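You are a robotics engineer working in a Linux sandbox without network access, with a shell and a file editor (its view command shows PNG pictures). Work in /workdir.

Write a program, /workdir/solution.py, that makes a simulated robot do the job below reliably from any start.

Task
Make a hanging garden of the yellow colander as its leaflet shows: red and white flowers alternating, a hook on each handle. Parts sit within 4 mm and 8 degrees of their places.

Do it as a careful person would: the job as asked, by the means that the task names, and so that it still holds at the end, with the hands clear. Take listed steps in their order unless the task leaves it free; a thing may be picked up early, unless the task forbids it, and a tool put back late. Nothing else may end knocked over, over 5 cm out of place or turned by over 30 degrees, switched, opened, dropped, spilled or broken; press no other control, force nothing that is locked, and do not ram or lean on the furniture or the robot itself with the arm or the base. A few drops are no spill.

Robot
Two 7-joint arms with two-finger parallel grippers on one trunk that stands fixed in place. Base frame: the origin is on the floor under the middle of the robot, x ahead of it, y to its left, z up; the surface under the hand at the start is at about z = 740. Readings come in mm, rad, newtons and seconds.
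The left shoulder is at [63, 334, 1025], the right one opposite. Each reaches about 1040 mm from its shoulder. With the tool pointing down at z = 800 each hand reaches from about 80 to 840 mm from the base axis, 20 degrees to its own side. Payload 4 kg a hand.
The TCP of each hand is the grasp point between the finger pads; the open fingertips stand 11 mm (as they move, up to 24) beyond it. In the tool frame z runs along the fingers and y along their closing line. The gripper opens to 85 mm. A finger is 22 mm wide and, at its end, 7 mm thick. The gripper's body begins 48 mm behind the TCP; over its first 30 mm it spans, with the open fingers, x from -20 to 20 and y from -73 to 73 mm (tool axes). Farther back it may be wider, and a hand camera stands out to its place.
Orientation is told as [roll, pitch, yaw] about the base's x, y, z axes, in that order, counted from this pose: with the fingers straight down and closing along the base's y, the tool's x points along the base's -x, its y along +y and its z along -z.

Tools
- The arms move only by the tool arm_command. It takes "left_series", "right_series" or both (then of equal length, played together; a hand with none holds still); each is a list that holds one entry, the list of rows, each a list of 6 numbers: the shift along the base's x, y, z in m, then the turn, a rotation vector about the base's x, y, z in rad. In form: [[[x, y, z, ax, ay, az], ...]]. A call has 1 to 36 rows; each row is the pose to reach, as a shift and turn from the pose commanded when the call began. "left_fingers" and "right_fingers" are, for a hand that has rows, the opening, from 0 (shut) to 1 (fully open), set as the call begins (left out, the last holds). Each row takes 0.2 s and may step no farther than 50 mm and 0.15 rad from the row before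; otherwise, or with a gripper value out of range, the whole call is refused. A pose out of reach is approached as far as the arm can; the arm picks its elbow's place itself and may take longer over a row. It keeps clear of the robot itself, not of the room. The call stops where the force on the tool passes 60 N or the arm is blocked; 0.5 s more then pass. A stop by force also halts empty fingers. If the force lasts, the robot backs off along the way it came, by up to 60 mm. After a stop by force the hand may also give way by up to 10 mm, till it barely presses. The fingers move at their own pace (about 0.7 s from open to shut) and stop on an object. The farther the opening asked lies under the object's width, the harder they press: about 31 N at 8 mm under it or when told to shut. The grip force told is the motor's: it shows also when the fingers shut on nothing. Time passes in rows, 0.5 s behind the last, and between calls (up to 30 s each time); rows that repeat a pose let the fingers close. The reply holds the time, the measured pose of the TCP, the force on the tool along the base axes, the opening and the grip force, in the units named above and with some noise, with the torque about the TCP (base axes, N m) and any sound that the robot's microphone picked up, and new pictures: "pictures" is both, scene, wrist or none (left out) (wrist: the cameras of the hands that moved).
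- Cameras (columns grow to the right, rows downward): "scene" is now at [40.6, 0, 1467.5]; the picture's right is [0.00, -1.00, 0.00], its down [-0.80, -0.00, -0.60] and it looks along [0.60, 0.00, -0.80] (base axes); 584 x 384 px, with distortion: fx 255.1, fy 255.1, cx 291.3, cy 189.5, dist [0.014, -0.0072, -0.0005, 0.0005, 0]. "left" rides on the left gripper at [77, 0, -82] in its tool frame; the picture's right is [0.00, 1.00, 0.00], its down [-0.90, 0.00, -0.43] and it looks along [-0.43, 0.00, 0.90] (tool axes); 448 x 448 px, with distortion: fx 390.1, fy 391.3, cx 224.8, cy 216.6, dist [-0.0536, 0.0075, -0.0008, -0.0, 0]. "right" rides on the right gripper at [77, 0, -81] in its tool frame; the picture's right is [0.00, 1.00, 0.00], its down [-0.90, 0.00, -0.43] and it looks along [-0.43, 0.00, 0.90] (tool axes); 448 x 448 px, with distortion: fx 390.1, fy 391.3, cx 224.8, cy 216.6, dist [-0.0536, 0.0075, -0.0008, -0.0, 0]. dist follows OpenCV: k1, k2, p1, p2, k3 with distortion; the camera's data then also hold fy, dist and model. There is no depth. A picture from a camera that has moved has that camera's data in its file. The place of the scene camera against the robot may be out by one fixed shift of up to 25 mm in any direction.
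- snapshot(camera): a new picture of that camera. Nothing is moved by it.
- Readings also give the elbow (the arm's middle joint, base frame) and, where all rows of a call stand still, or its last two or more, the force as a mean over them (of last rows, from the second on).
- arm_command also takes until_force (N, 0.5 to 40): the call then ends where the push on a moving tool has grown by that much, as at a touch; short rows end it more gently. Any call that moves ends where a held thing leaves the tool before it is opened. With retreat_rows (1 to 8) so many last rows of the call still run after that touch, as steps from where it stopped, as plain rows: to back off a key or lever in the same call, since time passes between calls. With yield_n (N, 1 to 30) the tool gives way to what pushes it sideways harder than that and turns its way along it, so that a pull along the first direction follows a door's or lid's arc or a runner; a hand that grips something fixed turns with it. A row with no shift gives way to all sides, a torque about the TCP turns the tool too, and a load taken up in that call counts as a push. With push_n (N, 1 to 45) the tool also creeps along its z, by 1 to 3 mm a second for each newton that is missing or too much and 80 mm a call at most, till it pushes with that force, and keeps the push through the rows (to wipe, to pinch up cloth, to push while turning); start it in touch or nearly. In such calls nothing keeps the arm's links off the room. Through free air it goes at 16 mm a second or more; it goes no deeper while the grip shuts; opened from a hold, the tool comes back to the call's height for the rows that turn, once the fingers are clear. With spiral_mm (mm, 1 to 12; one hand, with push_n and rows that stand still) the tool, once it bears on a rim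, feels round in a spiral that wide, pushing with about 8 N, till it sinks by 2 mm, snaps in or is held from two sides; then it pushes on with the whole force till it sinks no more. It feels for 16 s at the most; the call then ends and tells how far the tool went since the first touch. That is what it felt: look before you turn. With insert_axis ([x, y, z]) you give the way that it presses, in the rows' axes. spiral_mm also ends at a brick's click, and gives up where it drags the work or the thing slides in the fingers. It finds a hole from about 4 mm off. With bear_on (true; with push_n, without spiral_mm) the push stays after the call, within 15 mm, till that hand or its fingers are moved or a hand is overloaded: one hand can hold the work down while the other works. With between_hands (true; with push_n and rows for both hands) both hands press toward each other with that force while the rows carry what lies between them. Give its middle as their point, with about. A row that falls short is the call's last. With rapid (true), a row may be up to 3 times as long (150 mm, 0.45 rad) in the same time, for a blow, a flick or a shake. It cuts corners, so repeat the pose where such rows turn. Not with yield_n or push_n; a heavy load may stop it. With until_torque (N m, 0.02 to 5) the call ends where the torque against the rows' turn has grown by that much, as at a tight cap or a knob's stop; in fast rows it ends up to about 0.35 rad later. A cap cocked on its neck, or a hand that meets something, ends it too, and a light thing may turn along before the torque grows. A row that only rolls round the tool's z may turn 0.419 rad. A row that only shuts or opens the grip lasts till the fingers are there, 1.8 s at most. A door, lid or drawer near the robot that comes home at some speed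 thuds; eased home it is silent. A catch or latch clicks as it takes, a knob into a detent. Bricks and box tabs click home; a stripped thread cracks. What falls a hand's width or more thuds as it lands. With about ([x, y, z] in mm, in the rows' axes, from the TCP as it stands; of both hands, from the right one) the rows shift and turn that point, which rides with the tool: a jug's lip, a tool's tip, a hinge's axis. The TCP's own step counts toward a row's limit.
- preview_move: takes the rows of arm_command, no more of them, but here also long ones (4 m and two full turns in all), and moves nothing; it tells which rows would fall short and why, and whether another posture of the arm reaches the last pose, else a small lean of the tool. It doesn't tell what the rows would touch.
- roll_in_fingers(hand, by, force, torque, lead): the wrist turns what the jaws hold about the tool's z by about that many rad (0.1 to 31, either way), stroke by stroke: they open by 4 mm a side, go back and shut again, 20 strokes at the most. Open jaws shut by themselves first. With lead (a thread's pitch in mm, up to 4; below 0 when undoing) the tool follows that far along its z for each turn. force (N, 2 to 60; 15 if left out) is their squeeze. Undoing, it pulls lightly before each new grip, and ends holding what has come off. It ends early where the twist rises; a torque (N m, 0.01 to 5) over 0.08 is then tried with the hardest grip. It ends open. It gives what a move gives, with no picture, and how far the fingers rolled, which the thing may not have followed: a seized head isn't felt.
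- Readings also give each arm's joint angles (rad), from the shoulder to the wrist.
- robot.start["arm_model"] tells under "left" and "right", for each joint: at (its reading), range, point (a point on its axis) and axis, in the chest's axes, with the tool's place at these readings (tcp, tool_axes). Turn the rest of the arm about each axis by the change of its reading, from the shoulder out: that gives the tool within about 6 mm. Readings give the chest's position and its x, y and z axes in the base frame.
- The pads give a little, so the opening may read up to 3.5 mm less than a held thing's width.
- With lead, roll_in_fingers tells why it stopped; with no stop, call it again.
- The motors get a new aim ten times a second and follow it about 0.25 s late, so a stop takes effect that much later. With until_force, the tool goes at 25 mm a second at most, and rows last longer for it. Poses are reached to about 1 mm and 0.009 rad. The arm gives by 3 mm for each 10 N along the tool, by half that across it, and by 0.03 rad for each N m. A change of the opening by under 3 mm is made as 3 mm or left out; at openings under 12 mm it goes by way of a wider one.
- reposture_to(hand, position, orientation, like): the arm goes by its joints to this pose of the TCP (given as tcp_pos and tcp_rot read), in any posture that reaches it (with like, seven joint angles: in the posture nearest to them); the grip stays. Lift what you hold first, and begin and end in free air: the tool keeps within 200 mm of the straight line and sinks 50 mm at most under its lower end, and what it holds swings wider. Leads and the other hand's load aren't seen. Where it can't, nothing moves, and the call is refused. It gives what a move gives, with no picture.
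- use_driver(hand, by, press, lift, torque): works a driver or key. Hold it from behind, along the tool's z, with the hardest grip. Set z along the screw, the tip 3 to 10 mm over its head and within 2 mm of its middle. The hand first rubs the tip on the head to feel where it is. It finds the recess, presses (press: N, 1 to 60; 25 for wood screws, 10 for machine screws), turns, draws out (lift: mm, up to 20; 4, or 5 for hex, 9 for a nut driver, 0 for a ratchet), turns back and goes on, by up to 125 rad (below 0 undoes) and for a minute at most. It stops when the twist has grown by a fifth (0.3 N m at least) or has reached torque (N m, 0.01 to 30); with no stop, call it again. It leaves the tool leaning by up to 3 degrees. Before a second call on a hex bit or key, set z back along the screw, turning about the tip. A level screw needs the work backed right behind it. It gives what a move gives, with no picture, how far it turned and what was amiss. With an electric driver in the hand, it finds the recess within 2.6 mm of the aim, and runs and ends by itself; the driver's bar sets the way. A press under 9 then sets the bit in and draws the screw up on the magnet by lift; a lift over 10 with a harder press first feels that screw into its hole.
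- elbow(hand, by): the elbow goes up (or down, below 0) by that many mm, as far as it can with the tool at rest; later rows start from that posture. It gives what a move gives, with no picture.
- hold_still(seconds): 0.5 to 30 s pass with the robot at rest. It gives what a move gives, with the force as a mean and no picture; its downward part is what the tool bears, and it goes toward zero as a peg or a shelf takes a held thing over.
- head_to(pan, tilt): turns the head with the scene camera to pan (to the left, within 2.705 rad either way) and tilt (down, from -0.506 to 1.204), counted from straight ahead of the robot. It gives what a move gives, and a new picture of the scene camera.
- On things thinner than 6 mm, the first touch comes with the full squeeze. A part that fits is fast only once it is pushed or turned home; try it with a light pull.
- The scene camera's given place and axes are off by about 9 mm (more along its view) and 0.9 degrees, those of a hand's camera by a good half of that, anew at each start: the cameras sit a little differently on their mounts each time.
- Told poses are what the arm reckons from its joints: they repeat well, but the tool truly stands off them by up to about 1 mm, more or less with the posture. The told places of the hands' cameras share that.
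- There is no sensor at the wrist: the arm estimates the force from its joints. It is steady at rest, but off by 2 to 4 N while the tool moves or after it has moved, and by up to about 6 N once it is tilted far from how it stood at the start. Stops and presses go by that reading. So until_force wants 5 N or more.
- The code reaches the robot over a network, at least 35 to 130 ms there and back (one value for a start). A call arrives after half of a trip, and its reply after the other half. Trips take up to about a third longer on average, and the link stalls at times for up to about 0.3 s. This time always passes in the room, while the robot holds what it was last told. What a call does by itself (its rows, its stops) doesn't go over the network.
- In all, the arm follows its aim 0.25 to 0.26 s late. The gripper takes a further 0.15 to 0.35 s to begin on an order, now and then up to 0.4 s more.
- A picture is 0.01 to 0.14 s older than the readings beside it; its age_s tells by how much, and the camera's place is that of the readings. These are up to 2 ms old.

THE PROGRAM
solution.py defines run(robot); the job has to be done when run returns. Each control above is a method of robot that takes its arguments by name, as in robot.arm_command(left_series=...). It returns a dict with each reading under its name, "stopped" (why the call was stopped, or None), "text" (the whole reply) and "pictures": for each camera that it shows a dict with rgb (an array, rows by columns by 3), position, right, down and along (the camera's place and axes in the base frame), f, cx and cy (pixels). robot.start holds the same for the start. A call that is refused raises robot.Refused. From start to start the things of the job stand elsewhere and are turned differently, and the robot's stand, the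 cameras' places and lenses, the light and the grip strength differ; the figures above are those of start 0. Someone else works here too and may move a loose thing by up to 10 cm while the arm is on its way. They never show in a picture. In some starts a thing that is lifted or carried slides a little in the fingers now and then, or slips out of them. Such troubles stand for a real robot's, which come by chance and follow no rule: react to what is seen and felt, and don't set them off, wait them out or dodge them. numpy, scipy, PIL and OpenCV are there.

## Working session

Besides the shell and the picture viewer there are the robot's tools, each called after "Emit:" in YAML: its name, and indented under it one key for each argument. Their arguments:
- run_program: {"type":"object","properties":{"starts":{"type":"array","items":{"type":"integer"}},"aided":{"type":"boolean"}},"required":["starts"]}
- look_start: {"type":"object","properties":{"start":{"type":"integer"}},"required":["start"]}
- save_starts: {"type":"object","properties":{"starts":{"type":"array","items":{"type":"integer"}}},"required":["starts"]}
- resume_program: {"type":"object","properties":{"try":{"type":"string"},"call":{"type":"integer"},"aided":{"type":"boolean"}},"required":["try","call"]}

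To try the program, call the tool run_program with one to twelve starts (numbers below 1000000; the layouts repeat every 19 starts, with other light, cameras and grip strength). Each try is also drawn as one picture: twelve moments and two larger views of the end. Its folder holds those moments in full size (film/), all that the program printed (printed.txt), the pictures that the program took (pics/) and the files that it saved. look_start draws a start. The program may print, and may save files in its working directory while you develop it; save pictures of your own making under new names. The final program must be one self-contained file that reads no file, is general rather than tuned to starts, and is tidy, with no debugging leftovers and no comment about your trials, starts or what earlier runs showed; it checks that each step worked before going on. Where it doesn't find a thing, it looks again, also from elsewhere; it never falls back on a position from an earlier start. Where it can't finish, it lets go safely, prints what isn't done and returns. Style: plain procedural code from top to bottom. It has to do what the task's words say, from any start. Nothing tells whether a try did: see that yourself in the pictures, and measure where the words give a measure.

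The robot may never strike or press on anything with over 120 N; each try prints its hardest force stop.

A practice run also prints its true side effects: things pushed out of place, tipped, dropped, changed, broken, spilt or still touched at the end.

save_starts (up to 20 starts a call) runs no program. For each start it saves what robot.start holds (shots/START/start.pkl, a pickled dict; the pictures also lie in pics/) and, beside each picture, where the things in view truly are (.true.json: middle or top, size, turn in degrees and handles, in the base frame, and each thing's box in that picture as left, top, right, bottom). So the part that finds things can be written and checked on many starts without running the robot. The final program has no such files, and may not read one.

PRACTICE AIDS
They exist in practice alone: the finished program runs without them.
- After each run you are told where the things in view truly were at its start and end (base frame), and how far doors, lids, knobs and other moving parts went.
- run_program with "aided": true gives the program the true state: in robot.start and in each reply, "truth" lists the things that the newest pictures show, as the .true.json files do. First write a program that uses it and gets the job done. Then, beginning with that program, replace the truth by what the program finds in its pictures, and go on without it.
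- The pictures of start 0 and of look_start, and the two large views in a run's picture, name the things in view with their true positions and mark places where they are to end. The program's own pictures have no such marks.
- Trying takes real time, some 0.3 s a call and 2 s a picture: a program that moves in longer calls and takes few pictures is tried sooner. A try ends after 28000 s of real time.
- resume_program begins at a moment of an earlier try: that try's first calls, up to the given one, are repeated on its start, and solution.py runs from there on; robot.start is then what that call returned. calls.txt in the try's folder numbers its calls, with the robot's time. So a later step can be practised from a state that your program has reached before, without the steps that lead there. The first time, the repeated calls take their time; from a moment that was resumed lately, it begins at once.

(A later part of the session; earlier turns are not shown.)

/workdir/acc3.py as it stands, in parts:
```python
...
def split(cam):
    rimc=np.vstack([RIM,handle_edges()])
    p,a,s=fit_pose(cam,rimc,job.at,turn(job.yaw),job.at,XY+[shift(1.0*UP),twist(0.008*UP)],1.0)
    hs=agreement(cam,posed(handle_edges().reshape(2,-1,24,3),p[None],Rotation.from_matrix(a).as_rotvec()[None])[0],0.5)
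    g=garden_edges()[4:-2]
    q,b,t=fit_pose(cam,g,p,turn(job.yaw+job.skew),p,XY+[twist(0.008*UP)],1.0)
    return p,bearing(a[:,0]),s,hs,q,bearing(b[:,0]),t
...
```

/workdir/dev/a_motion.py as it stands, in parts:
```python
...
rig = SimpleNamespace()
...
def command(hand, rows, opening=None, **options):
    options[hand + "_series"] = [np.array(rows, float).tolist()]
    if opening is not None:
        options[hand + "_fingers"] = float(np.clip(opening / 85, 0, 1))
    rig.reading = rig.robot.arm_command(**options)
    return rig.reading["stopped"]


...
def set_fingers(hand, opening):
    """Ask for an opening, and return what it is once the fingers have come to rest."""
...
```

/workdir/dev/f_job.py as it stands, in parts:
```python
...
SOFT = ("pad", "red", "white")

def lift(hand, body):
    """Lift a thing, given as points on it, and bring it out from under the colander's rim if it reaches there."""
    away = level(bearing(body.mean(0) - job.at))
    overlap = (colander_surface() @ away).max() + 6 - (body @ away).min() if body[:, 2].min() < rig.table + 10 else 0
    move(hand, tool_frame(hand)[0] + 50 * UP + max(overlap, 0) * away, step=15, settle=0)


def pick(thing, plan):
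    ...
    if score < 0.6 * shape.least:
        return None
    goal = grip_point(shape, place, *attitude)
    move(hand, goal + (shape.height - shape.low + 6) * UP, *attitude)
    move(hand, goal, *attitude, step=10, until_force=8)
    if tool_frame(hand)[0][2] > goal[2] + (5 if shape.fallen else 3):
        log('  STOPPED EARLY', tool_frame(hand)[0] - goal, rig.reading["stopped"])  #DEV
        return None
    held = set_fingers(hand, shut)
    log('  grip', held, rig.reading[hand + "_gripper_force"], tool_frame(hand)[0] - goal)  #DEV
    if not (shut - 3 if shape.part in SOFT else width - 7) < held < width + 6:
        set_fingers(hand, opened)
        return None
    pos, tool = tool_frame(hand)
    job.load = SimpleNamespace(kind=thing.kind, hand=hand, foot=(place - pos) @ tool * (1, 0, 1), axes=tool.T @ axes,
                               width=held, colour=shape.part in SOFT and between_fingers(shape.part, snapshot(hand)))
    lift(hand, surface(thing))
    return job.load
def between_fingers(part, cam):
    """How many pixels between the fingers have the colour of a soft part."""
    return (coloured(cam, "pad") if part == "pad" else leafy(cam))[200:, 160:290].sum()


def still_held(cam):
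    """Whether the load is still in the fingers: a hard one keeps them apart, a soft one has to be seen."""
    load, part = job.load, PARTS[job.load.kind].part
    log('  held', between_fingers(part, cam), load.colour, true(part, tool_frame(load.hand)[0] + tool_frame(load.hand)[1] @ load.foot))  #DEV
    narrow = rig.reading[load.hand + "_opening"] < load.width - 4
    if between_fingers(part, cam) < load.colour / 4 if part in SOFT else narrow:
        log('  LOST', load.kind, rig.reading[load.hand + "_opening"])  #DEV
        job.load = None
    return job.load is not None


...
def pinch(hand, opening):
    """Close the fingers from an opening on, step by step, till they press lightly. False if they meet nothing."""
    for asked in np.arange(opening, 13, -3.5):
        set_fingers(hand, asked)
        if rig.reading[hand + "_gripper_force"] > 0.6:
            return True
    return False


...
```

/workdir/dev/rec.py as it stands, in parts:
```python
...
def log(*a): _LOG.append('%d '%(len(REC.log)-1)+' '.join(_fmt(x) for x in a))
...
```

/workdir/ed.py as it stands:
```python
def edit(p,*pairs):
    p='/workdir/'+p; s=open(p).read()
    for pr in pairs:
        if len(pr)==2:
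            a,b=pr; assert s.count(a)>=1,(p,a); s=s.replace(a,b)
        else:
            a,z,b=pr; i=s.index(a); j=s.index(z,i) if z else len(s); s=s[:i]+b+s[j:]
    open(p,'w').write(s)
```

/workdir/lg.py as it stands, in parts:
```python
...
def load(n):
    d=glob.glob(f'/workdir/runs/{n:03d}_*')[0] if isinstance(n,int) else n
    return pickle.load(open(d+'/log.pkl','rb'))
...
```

```bash
cd /workdir && sed -n 1,110p dev/d_parts.py; cat build.sh; cat dev/z_run.py
```

```text
# ---------------------------------------------------------------- the parts, and finding them

def rectangle(half_length, half_width, height, middle=0.0):
    return lines(np.array([(middle + x * half_length, y * half_width, height)
                           for x, y in ((1, 1), (-1, 1), (-1, -1), (1, -1), (1, 1))]), 24)


def thrice(points):
    return np.array([points @ turn(k * 2 * np.pi / 3).T for k in range(3)])


# Seen from above, a part has an outline of edges and a face of its tint, maybe beside darker spots.
# It is gripped at the height "grip" with the fingertips no lower than "low"; "jaws" are its width,
# the opening to come with and the opening to ask for. Its foot ends "seat" over the table.
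HOLES = np.array([77.5 * level(np.pi / 6 + k * np.pi / 3) for k in range(6)])
FLOWER = dict(radius=25, height=96, period=2 * np.pi / 3, least=0.4, grip=70, low=55, jaws=(46, 64, 44), seat=94,
              outline=thrice(ring(12.1, 87, (11.7, 0), 42)[np.r_[-12:12]]),
              face=thrice(ring(6, 90, (12, 0), 8)).reshape(-1, 3),
              profile=[(13, 0), (19.5, 46), (23.5, 52), (23.5, 70), (20, 96)])
PLAIN = dict(period=0.0, dark=None, fallen=None, profile=None)
NEEDED = {"pad": 1, "disc": 1, "cup": 1, "pot": 6, "red": 3, "white": 3, "stopper": 1, "block": 1}
PARTS = {kind: SimpleNamespace(**dict(PLAIN, part=kind, **fields)) for kind, fields in {
    "pad": dict(radius=27, height=20, outline=np.array([ring(27, 20)]), least=0.45, face=ring(17, 20),
                tint=(-0.61, -0.10), spread=(0.3, 0.22), grip=13, low=5, jaws=(54, 72, 41), seat=32,
                profile=[(27, 0), (27, 20)]),
    "disc": dict(radius=115, height=22, period=np.pi / 3, least=0.4,
                 outline=np.array([ring(114.7, 6.5), ring(26, 22), ring(20.7, 22)] + [ring(24.5, 6.5, at) for at in HOLES]),
                 face=np.vstack([ring(42, 6.5, count=12), ring(108, 6.5, count=12)]), tint=(0.25, -0.24),
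                 spread=(0.13, 0.13), grip=18, low=9, jaws=(52, 72, 44), seat=124),
    "cup": dict(radius=25, height=80, outline=np.array([ring(25, 80), ring(15.8, 80)]), least=0.52, face=ring(20.3, 80),
                dark=ring(9, 80, count=8), tint=(0.03, -0.08), spread=(0.1, 0.14), grip=73, low=63, jaws=(50, 68, 41),
                seat=84, profile=[(19.5, 0), (19.5, 62), (25, 63), (25, 80)]),
    "pot": dict(radius=28, height=54, outline=np.array([ring(28.2, 54), ring(23.7, 54)]), least=0.45, face=ring(25, 54),
                tint=(0.5, -0.18), spread=(0.17, 0.14), grip=51, low=41, jaws=(55, 72, 46), seat=90,
                profile=[(17, 0), (23.5, 38), (28, 39), (28, 54)]),
    "red": dict(FLOWER, tint=(1.15, 0.26), spread=(0.45, 0.3)),
    "white": dict(FLOWER, tint=(-0.03, 0.04), spread=(0.14, 0.16), dark=thrice(ring(2, 74, (-20, 0), 3)).reshape(-1, 3)),
    "stopper": dict(radius=24, height=33, outline=np.array([ring(23.3, 11), ring(7.8, 33)]), least=0.38, face=ring(15, 11),
                    tint=(-0.47, 0.42), spread=(0.3, 0.22), grip=25, low=14, jaws=(16, 40, 8), seat=155,
                    profile=[(15, 0), (23.3, 9), (22, 12), (8, 13), (8, 33)]),
    "block": dict(radius=67, height=57, period=np.pi, least=0.38, face=lattice(np.linspace(-55, 55, 8), [-11, 11], [24]),
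                  outline=np.vstack([rectangle(65, 18, 24)] + [rectangle(13, 2.7, 24, slot)[::2] for slot in (32.5, -32.5)]),
                  tint=(0.3, -0.3), spread=(0.19, 0.25)),
}.items()}


def flanks(*corners):
    """Both flanks of a round part between pairs of (radius, height) corners."""
    return np.array([lines(np.array([(0, side * r, z) for r, z in pair]), 24)[0] for pair in corners for side in (1, -1)])


def arch(radius, height):
    return ring(radius, height, count=48)[None, 12:36]


def body_of(kind):
    """Points spread evenly over the side of a round part that stands at the origin."""
    radii, heights = np.transpose(PARTS[kind].profile)
    levels = np.linspace(0, heights[-1], int(heights[-1]) // 3 + 1)
    return np.vstack([ring(np.interp(z, heights, radii), z, count=17) for z in levels])


def add_fallen(name, kind, tilt, held, outline, face, dark, least):
    """Enter a way in which a part comes to rest after a fall: tilted toward x, with its height "held" over the origin."""
    axes = Rotation.from_rotvec([0, tilt, 0]).as_matrix()
    foot = -np.array([held * np.sin(tilt), 0, (body_of(kind) @ axes.T)[:, 2].min()])
    body, outline, face, dark = (None if points is None else points @ axes.T + foot
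                                 for points in (body_of(kind), outline, face, dark))
    grip = foot[2] + held * np.cos(tilt)
    PARTS[name] = SimpleNamespace(**dict(
        vars(PARTS[kind]), fallen=SimpleNamespace(tilt=tilt, body=body), period=2 * np.pi, height=body[:, 2].max(),
        outline=outline, face=face, dark=dark, least=least, grip=grip, low=max(grip - 13, 3)))


add_fallen("lying cup", "cup", 1.48, 70,
           np.vstack([flanks([(19.5, 2), (19.5, 60)], [(25, 63), (25, 80)]), arch(19, 0), arch(25, 80)]),
           lattice([-12], [-9, 0, 9], np.linspace(8, 72, 6)), lattice([0], [-30, 30], [10, 30, 50]), 0.47)
add_fallen("lying pot", "pot", 1.32, 44,
           np.vstack([flanks([(17, 0), (23.5, 38)], [(28, 41), (28, 54)]), arch(17, 0), arch(28, 54)]),
           lattice([-10], [-10, 0, 10], np.linspace(8, 48, 6)), None, 0.42)
add_fallen("upturned pot", "pot", np.pi, 47, np.array([ring(17, 0), ring(28, 40)]),
           np.vstack([ring(11, 0, count=12), ring(23, 40, count=12)]), None, 0.5)
add_fallen("lying stopper", "stopper", 2.27, 10, np.array([ring(23.3, 9), ring(15, 0)]), ring(10, 0), None, 0.38)
PARTS["lying stopper"].jaws = (47, 64, 38)
BLOOMS = [ring(9.5, 0, (87, side * 11), 36)[:, [2, 1, 0]] - (7, 0, 0) for side in (1, -1)]
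for colour in ("red", "white"):
    add_fallen("lying " + colour, colour, 1.38, 48,
               np.vstack([flanks([(13, 2), (19.5, 44)]), arch(13, 0), [BLOOMS[0][np.r_[-5:19]], BLOOMS[1][np.r_[-18:6]]]]),
               lattice([-8], [-14, -11, -8, 8, 11, 14], [84, 87, 90]), lattice([-12], [-9, 0, 9], [55, 65]), 0.3)
    PARTS["lying " + colour].jaws = (45, 64, 41)


def coloured(cam, kind):
    return (np.abs(cam.tint - PARTS[kind].tint) < PARTS[kind].spread).all(2)


def leafy(cam):
    return (cam.tint[..., 0] < -0.2) & (cam.tint[..., 1] < -0.3)


def standing(curves, poses, foot):
    """Curves at poses given as x, y and, where it matters, yaw."""
    return posed(curves, np.c_[poses[:, :2], np.full(len(poses), foot)], poses[:, 2:].sum(1)[:, None] * UP)


def find_things(kind, cam, foot):
    """Things of a kind that rest at a height, picked by the tint of their face and fitted by their edges."""
    shape, mask = PARTS[kind], coloured(cam, kind)
#!/bin/bash
cd /workdir/dev
if [ "$1" = final ]; then cat [a-n]_*.py z_run.py | grep -v '#DEV' > ../solution.py; else cat [a-n]_*.py z_run.py rec.py > ../solution.py; fi
cd ..; python -m py_compile solution.py; wc -l solution.py


# ---------------------------------------------------------------- the job

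def inspect():
    """Look the garden over, and put right what is no longer in its place."""
    cam = refind_colander("right")
    for kind, hole in [step for step in job.done if step[0] in ("red", "white", "stopper")]:
        thing = check_seat(kind, hole, cam)
        if thing is None or thing.error > 2:
            job.done.remove((kind, hole))
            put_in(kind, hole, view_seat(kind, hole, "right"))
    for side in (0, 1):
        if not hook_hangs(side):
            job.hung.remove(side)
            hang_hook(side)


def build_garden():
    measure_colander()
    take_stock()
    holes = sorted(range(6), key=lambda hole: -apart(seat_of("pot", hole), SHOULDER["right"]))
    for kind in ("pad", "disc", "cup"):
        put_in(kind)
    for hole in holes:
        put_in("pot", hole)
    for hole in holes:
        put_in(("red", "white")[hole % 2], hole)
    put_in("stopper")
    for side in (0, 1):
        hang_hook(side)
    inspect()


def run(robot):
    rig.robot, rig.reading, rig.out = robot, robot.start, {"left", "right"}
    rig.table, rig.wall = 740.0, UNSEEN_WALL
    rig.ranges = {hand: np.array(robot.start["arm_model"][hand]["range"]) for hand in SHOULDER}
    rig.mount = {hand: np.zeros(6) for hand in SHOULDER}
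    rig.grey = {hand: np.zeros(2) for hand in SHOULDER}
    job.loose, job.done, job.hung, job.failures, job.swept = [], [], [], [], []
    job.skew, job.load, job.block = 0.0, None, None
    try:
        build_garden()
    except Exception as trouble:
        print("Stopped:", trouble)
        log(_tb.format_exc())  #DEV
        if job.load:
            with suppress(RuntimeError, robot.Refused):
                lay_down(np.clip(tool_pose(job.load.hand)[2], 0.0, 0.9), 100)
    park("left")
    park("right")
    placed = [kind for kind, _ in job.done] + ["hook"] * len(job.hung)
    lacking = ["%d %s" % (count - placed.count(kind), kind) for kind, count in dict(NEEDED, block=0, hook=2).items()
               if placed.count(kind) < count]
    print("Not in place: " + ", ".join(lacking) if lacking else "The hanging garden is finished.")
```

```bash
cd /workdir && ls; ls -d */ | head -50; cat meas.py; cat ev.py
```

```text
__pycache__
acc.py
acc2.py
acc3.py
acc4.py
acc5.py
ba1.pkl
ba1.py
ba2.pkl
ba2.py
build.sh
bx.sh
cache.pkl
cal.pkl
dev
dev_bak_033
dev_bak_035
dev_bak_045
dev_bak_050
dev_bak_051
dev_bak_061
dev_bak_064
dev_bak_066
dev_bak_070
dev_bak_071
dev_bak_075
dev_bak_081
ds.py
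ed.py
ends.pkl
ev.py
exp
fall.py
fallen.pkl
falls.py
final_051.py
final_061.py
final_064.py
final_066.py
final_070.py
final_071.py
final_075.py
final_081.py
geo.py
hk.py
hookworlds.pkl
hs.py
hw.py
ld.py
lf.pkl
lg.py
lint.py
me.py
me2.py
me3.py
meas.py
mh.py
mkres.py
mkres2.py
mont.py
mp.py
mv.py
old
p2c.py
pics
res.pkl
rng.py
rng2.py
rs.py
runs
shots
shown.pkl
slots.pkl
solution.py
start0
strays.pkl
sv.py
t1.py
t114.py
t115.py
t143.py
t2.py
t3.py
t4.py
t5.py
t55.py
t6.py
t7.py
t8.py
t80.py
t9.py
tblock.py
tcal.py
tcal2.py
tcal3.py
tdr.py
tf.py
tf2.py
tfh.py
tfree.py
tfs.py
tgap.py
th.py
thl.pkl
thl.py
thy.pkl
thy.py
thy2.py
tk.py
tk2.py
tplan.py
tr.py
ts.py
ts2.py
ts3.py
tse.py
tsk.py
tsl.py
tsl2.py
tst.py
tst2.py
tsus.py
tu.py
tu2.py
tv.py
tv2.py
tw.py
v
wall.pkl
world.pkl
__pycache__/
dev/
dev_bak_033/
dev_bak_035/
dev_bak_045/
dev_bak_050/
dev_bak_051/
dev_bak_061/
dev_bak_064/
dev_bak_066/
dev_bak_070/
dev_bak_071/
dev_bak_075/
dev_bak_081/
exp/
old/
pics/
runs/
shots/
start0/
v/
import numpy as np,sys
def meas(n,c,yaw,stop,disc,cup,hook,pts):
    c=np.array(c); H=np.array([c+77.5*np.array([np.cos(a),np.sin(a)]) for a in np.radians(yaw+30+60*np.arange(6))])
    e=max(np.linalg.norm(H-p,axis=1).min() for p in np.array(pts).reshape(-1,2))
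    mid=max(np.linalg.norm(np.array(p)-c) for p in (stop,disc,cup))
    hk=''
    if hook:
        v=np.array(hook)-c; u=np.array([np.cos(np.radians(yaw)),np.sin(np.radians(yaw))]); hk='hook r %.1f side %.1f'%(abs(v@u),v[0]*u[1]-v[1]*u[0])
    print(n,'pots/flowers %.1f'%e,'centre parts %.1f'%mid,hk)
import glob,os,json,sys,numpy as np
from PIL import Image, ImageDraw
out=sys.argv[1]; W=165; rows=[]
for r in sys.argv[2:]:
    ps=sorted(glob.glob('runs/%s/pics/*.png'%r), key=lambda p:int(os.path.basename(p).split('_')[0]))
    ps=[p for p in ps if 'scene' not in p and not os.path.basename(p).startswith('000')]
    J=[json.load(open(p[:-4]+'.json')) for p in ps]
    high=[j['position'][2]>1215 for j in J]
    n0=max(i for i in range(40) if high[i] and not any(high[i+1:i+6]))
    n0=min(i for i in range(15,45) if high[i] and not any(high[i+1:i+4]))
    ev=[i for i in range(n0+1,len(ps)) if high[i] and not high[i-1]]
    print(r,len(ps),[(os.path.basename(ps[i])[:-4],next((k for k in range(99) if i+k>=len(ps) or not high[i+k]))) for i in ev])
    if ev: rows.append((r,[ps[i] for i in ev]))
tiles=[(r,p) for r,l in rows for p in l]
M=Image.new('RGB',(8*W,((len(tiles)+7)//8)*W))
for i,(r,p) in enumerate(tiles):
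    im=Image.open(p).convert('RGB').resize((W,W),Image.LANCZOS); ImageDraw.Draw(im).text((2,2),r[-3:]+' '+os.path.basename(p)[:-4],fill=(255,255,0)); M.paste(im,((i%8)*W,(i//8)*W))
M.save(out)
```

```bash
cd /workdir && python - <<'E'
import glob,re,collections
import numpy as np
d=collections.defaultdict(list)
for f in sorted(glob.glob('runs/*/printed.txt')):
    run=int(f.split('/')[1][:3])
    if run<40: continue
    kind=None
    for l in open(f):
        m=re.match(r'^(lying \w+|upturned pot|red|white|pad|pot|cup|disc|stopper) ',l)
        if m: kind=m.group(1)
        if l.startswith('ASIDE') or l.startswith('FETCH'): kind=l[:5]
        m=re.match(r'^\s+grip ([\d.]+) ([-\d.]+)',l)
        if m and kind: d[kind].append((float(m.group(1)),float(m.group(2))))
for k,v in d.items():
    v=np.array(v); print(k,len(v),'open',np.percentile(v[:,0],[0,10,50,90,100]).round(1),'force',np.percentile(v[:,1],[0,10,50,90,100]).round(1))
print(d['lying red'],d['lying white'])
E
ls runs | tail -30; cat runs/08[2-9]*/printed.txt | tail -60
```

```text
[] []
076_start175
076_start176
076_start177
076_start178
076_start179
076_start180
077_start175
078_start175
079_start175
080_start175
081_start181
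081_start182
081_start183
081_start184
081_start185
081_start186
081_start187
081_start188
081_start189
081_start190
081_start191
081_start192
082_start182
083_start182
084_start182
085_start182
086_start182
087_start182
088_start182
089_start182
{'right_tcp_pos': [659.6, -341.4, 1003.9], 'right_tcp_rot': [0.0, 1.326, 2.967], 'right_contact_force': [-0.3, -2.9, -1.2], 'right_moment': [0.28, -0.36, 0.45], 'right_opening': 41.6, 'right_gripper_force': 1.4}
{'right_tcp_pos': [659.8, -340.9, 1003.8], 'right_tcp_rot': [0.002, 0.154, 3.14], 'right_contact_force': [0.2, -0.8, -2.5], 'right_moment': [0.2, -0.17, -0.01], 'right_opening': 41.6, 'right_gripper_force': 1.3}
{'right_tcp_pos': [783.1, -451.2, 827.2], 'right_tcp_rot': [-0.007, 0.148, 2.559], 'right_contact_force': [0.3, -3.2, 0.7], 'right_moment': [0.48, 0.0, 0.15], 'right_opening': 64.4, 'right_gripper_force': 0.0}
[]
above 729.6 [ 781.8 -451.9  819. ] [0.2, -1.1, 0.0] 64.4 0.0 None
down 732.2 [ 780.9 -451.2  771.6] [-0.9, -0.5, -1.4] 64.4 0.1 None
[]
shut 734.9 [ 781.  -451.   770.7] [0.6, -1.5, -0.3] 50.5 0.2 stopped in row 1 (right hand): the held thing left the tool; the commanded pose is now the measured one
shut 735.7 [ 780.9 -451.1  770.7] [0.3, -2.1, 0.8] 41.6 2.1 None
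shut 737.1 [ 780.8 -451.1  771.2] [0.8, -1.5, 0.3] 41.6 1.7 None
shut 737.9 [ 780.9 -451.2  771.5] [0.8, -1.6, 0.3] 41.6 1.9 None
[]
lift 739.3 [ 780.8 -451.2  821.9] [0.0, -1.0, -1.7] 41.6 1.8 None
[]
{'right_tcp_pos': [781.9, -451.5, 771.5], 'right_tcp_rot': [0.005, 0.148, 2.562], 'right_contact_force': [1.1, -1.9, -0.9], 'right_mean force': [-0.91, -1.81, 0.76], 'right_moment': [0.35, -0.03, 0.12], 'right_opening': 41.6, 'right_gripper_force': 0.3} stopped in row 5 (right hand): the held thing left the tool; the commanded pose is now the measured one time_s: 735.1
left_tcp_pos: [300.0, 580.1, 1100.4]
left_tcp_rot: [0.002, 0.003, 3.138]
left_contact_force: [0.2, 0.4, 0.2]
left_mean force: [-0.08, 0.38, 0.21]
left_moment: [-0.17, -0.01, -0.12]
left_
{'right_tcp_pos': [781.8, -451.5, 771.9], 'right_tcp_rot': [0.002, 0.152, 2.561], 'right_contact_force': [-0.8, -1.8, -0.9], 'right_moment': [0.32, -0.31, 0.08], 'right_opening': 64.4, 'right_gripper_force': 0.1} None time_s: 732.2
left_tcp_pos: [300.0, 580.1, 1100.4]
left_tcp_rot: [0.002, 0.003, 3.138]
left_contact_force: [0.0, 0.4, 0.1]
left_moment: [-0.16, -0.04, -0.13]
left_opening: 67.3
left_gripper_force: 0.0
41 734.7 41.6 1.3 [0.6, -2.2, -0.9] 
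   735.3 41.6 0.6 [0.9, -1.4, -0.1] stopped in row 1 (right hand): the held thing left
lift 736.8 41.6 1.0 [0.2, -2.9, -1.2] 
55 734.2 55.1 0.1 [-1.8, -1.9, -0.2] 
   735.0 55.1 0.0 [-1.8, -2.0, -0.2] 
51.5 736.6 51.2 0.1 [-1.7, -1.9, -0.2] 
   737.3 51.2 0.0 [-1.7, -1.9, -0.1] 
48 738.9 48.5 0.0 [-1.7, -1.9, -0.2] 
   739.7 48.5 0.1 [-1.7, -1.9, -0.1] 
44.5 742.0 44.6 0.7 [-1.8, -1.9, 0.4] 
   742.8 44.6 1.0 [-1.7, -2.0, 0.2] 
41 744.6 41.2 2.2 [-2.2, -2.1, 0.4] 
   745.3 41.2 1.8 [-2.2, -2.1, 0.5] 
lift 746.7 41.2 2.2 [1.4, -2.9, -2.3] 
```

```bash
cd /workdir && cat dev/rec.py; ls runs/077_start175 runs/081_start182; ls runs/*/log* | wc -l
```

```text
# ---- development recorder
import pickle as _pk, traceback as _tb, copy as _cp
_LOG=[]
def _fmt(v):
    if isinstance(v,(float,np.floating)): return '%.2f'%v
    if isinstance(v,np.ndarray): return '['+' '.join('%.1f'%x for x in v.ravel())+']'
    if isinstance(v,(list,tuple)): return '('+', '.join(_fmt(x) for x in v)+')'
    if isinstance(v,SimpleNamespace): return _fmt([(k,x) for k,x in vars(v).items()])
    return str(v)
def log(*a): _LOG.append('%d '%(len(REC.log)-1)+' '.join(_fmt(x) for x in a))
_NAMES={'pad':'drain pad','disc':'cork','cup':'watering cup','pot':'little clay pot','stopper':'stopper','red':'red fl','white':'white fl','hook':'steel hook','colander':'colander'}
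def true(kind,foot,fresh=False):
    T=[r['truth'] for n,k,r in REC.log if r.get('truth')]
    if not T: return ''
    T=[t for t in T[-1] if _NAMES[kind] in t['name']]
    if not T: return 'T none'
    t=min(T,key=lambda t:np.linalg.norm(np.array(t['centre'])-foot-[0,0,t['size'][2]/2]))
    if fresh: return 'C%s tilt %d'%(_fmt(np.array(t['centre'])-foot-PARTS[kind].height/2*UP),t['tilt'])
    return 'T%s yaw %.0f tilt %d'%(_fmt(np.array([*t['centre'][:2],t['foot_top_z'][0]])-foot),t['yaw'],t['tilt'])
class _Rec:
    def __init__(s,robot):
        s._r=robot; s.start=robot.start; s.Refused=robot.Refused; s.log=[('start',{},robot.start)]; s.states={}
    def __getattr__(s,n):
        f=getattr(s._r,n)
        def g(**k):
            r=f(**k); s.log.append((n,k,r))
            if r.get('stopped') and not k.get('until_force'): log('STOP',n,r['stopped'])
            if n=='snapshot': s.states[len(s.log)-1]=_cp.deepcopy(({a:b for a,b in vars(job).items() if a not in('leaflet','clutter')},{a:b for a,b in vars(rig).items() if a not in ('robot','reading')}))
            return r
        return g
_run=run
def run(robot):
    global REC
    REC=_Rec(robot)
    try: _run(REC)
    except Exception: print(_tb.format_exc()[-700:])
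    finally:
        _pk.dump(REC.log,open('log.pkl','wb')); open('log.txt','w').write('\n'.join(_LOG)+'\n')
        _pk.dump((REC.states,vars(job)),open('states.pkl','wb'))
runs/077_start175:
calls.txt
film
film.png
log.pkl
log.txt
pics
printed.txt
solution.py
states.pkl

runs/081_start182:
calls.txt
film
film.png
pics
printed.txt
solution.py
324
```

```bash
cd /workdir && python - <<'E'
import glob,re,collections
import numpy as np
d=collections.defaultdict(list)
for f in sorted(glob.glob('runs/*/log.txt')):
    run=int(f.split('/')[1][:3])
    if run<30: continue
    kind=None
    for l in open(f):
        l=l.split(' ',1)[1] if ' ' in l else l
        m=re.match(r'^(lying \w+|upturned pot|red|white|pad|pot|cup|disc|stopper) ',l)
        if m: kind=m.group(1)
        if l.startswith('ASIDE'): kind=l[:5]
        if l.startswith('FETCH'): kind=' '.join(l.split()[:2])
        m=re.match(r'^\s+grip ([\d.]+) ([-\d.]+)',l)
        if m and kind: d[kind].append((float(m.group(1)),float(m.group(2))))
for k,v in d.items():
    v=np.array(v); print(k,len(v),'open',np.percentile(v[:,0],[0,10,50,90,100]).round(1),'force',np.percentile(v[:,1],[0,10,50,90,100]).round(1))
print(d['lying red'],d['lying white'],d['FETCH red'],d['FETCH white'])
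E
```

```text
pad 100 open [37.1 41.6 42.8 43.3 50.8] force [ 0.1  3.5  4.4  5.8 24.2]
disc 90 open [16.1 50.4 51.6 52.  55.7] force [14.6 17.5 22.8 34.5 43. ]
cup 92 open [16.1 48.  49.4 50.  54. ] force [12.7 18.5 24.  35.1 42.2]
lying cup 12 open [49.5 49.5 49.8 50.  50.1] force [16.8 17.6 24.4 34.5 40.8]
pot 468 open [44.  53.6 55.2 56.  56.2] force [ 0.1 19.4 26.5 36.9 43.5]
red 193 open [42.8 43.6 44.4 44.9 53.6] force [0.1 0.8 1.2 1.7 2.5]
white 200 open [16.  43.6 44.5 44.8 46. ] force [ 0.2  0.7  1.2  1.8 15.5]
stopper 62 open [15.5 15.6 16.  16.1 16.1] force [12.6 13.7 20.7 30.5 33.5]
ASIDE 15 open [16.1 43.3 44.5 49.7 49.7] force [ 0.9  1.1  1.6 25.  40.4]
lying white 26 open [40.3 41.  42.  44.4 44.9] force [0.  0.3 1.1 2.3 3.3]
lying pot 27 open [55.5 55.6 55.7 56.1 56.3] force [18.1 18.7 27.3 35.2 42. ]
lying red 15 open [40.7 41.4 41.6 42.2 42.4] force [0.8 1.  1.5 2.3 2.5]
FETCH pot 10 open [42.4 47.4 52.2 57.  58.1] force [15.  19.5 24.  31.  38.6]
FETCH cup 7 open [10.6 12.2 38.5 51.  53.2] force [20.3 20.4 27.5 32.1 35. ]
FETCH pad 3 open [42.8 42.9 43.3 44.8 45.2] force [0.8 1.6 5.  5.5 5.6]
FETCH red 6 open [31.6 35.2 41.4 42.4 43.1] force [0.8 0.8 1.4 3.6 5.7]
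FETCH white 12 open [29.6 32.  38.6 41.  43.3] force [0.  0.  0.1 2.4 5.8]
FETCH stopper 2 open [44.8 44.8 45.  45.1 45.1] force [20.7 20.9 21.5 22.2 22.4]
lying stopper 2 open [44.8 44.8 44.8 44.8 44.8] force [17.7 17.7 17.7 17.7 17.7]
[(42.0, 1.5), (41.7, 1.7), (42.1, 1.6), (42.0, 1.8), (42.4, 2.5), (42.2, 1.8), (42.0, 1.2), (41.6, 1.0), (41.6, 0.8), (40.7, 1.1), (41.6, 2.1), (41.2, 1.1), (41.6, 2.4), (41.6, 1.1), (41.6, 1.4)] [(44.4, 1.0), (44.9, 0.5), (44.0, 0.8), (44.4, 1.1), (44.4, 0.6), (44.0, 1.4), (44.4, 0.9), (44.4, 0.9), (44.9, 0.0), (44.0, 1.0), (42.0, 1.7), (41.9, 1.9), (40.3, 3.3), (41.7, 2.0), (41.5, 1.8), (41.5, 1.1), (41.9, 1.2), (41.4, 1.8), (41.4, 0.1), (41.0, 0.5), (41.4, 0.8), (41.0, 0.0), (42.2, 2.3), (41.0, 1.5), (42.2, 2.6), (41.6, 2.3)] [(43.1, 5.7), (41.0, 1.6), (38.9, 1.5), (41.8, 0.8), (41.8, 1.3), (31.6, 0.8)] [(43.3, 5.8), (40.7, 0.0), (41.0, 0.0), (41.0, 0.1), (40.3, 0.0), (38.0, 0.0), (39.1, 0.1), (35.3, 0.1), (32.7, 0.8), (35.0, 0.8), (29.6, 2.3), (31.9, 2.4)]
```

```bash
cd /workdir && python - <<'E'
from ed import edit
edit('dev/f_job.py',
('''def lift(hand, body):''','''def ease_shut(hand, opening):
    """Close the fingers to an opening in small steps, which spares a plant that lies askew. Returns what it is then."""
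    for asked in np.arange(opening, max(rig.reading[hand + "_opening"] - 3, opening + 1), 3.5)[::-1]:
        set_fingers(hand, asked)
    return rig.reading[hand + "_opening"]


def pressing(hand):
    """Whether the fingers press on something, however lightly."""
    forces = []
    for _ in range(3):
        command(hand, np.zeros((1, 6)))
        forces.append(rig.reading[hand + "_gripper_force"])
    return np.mean(forces) > 0.3


def lift(hand, body):'''),
('''    held = set_fingers(hand, shut)
''','''    held = ease_shut(hand, shut) if shape.fallen and shape.part in SOFT else set_fingers(hand, shut)
'''),
('''a hard one keeps them apart, a soft one has to be seen."""''','''a hard one keeps them apart, a soft one has to be seen or felt."""'''),
('''    if between_fingers(part, cam) < load.colour / 4 if part in SOFT else narrow:
''','''    if (between_fingers(part, cam) < load.colour / 4 and not pressing(load.hand)) if part in SOFT else narrow:
'''),
('''        set_fingers(hand, asked)
        if rig.reading[hand + "_gripper_force"] > 0.6:''','''        ease_shut(hand, asked)
        if rig.reading[hand + "_gripper_force"] > 0.6:'''))
E
python - <<'E'
import glob,pickle,numpy as np
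# grip force with empty, resting fingers at a half-open asked opening
v=[]
for f in sorted(glob.glob('/workdir/runs/07[2-7]*/log.pkl'))[:14]:
    L=pickle.load(open(f,'rb'))
    for n,k,r in L:
        for h in ('left','right'):
            if n=='arm_command' and h+'_series' in k and len(k[h+'_series'][0])==1 and not np.any(k[h+'_series'][0]) and r[h+'_opening']>60:
                v.append(r[h+'_gripper_force'])
v=np.array(v); print(len(v),np.percentile(v,[50,90,99,100]),v.mean())
E
./build.sh final && python lint.py 125
```

```text
263 [0.1 0.1 0.2 0.2] 0.05741444866920152
1991 solution.py
long []
```

```bash
cd /workdir && cp solution.py final_090.py && cp -r dev dev_bak_090
```

```text
(no output)
```

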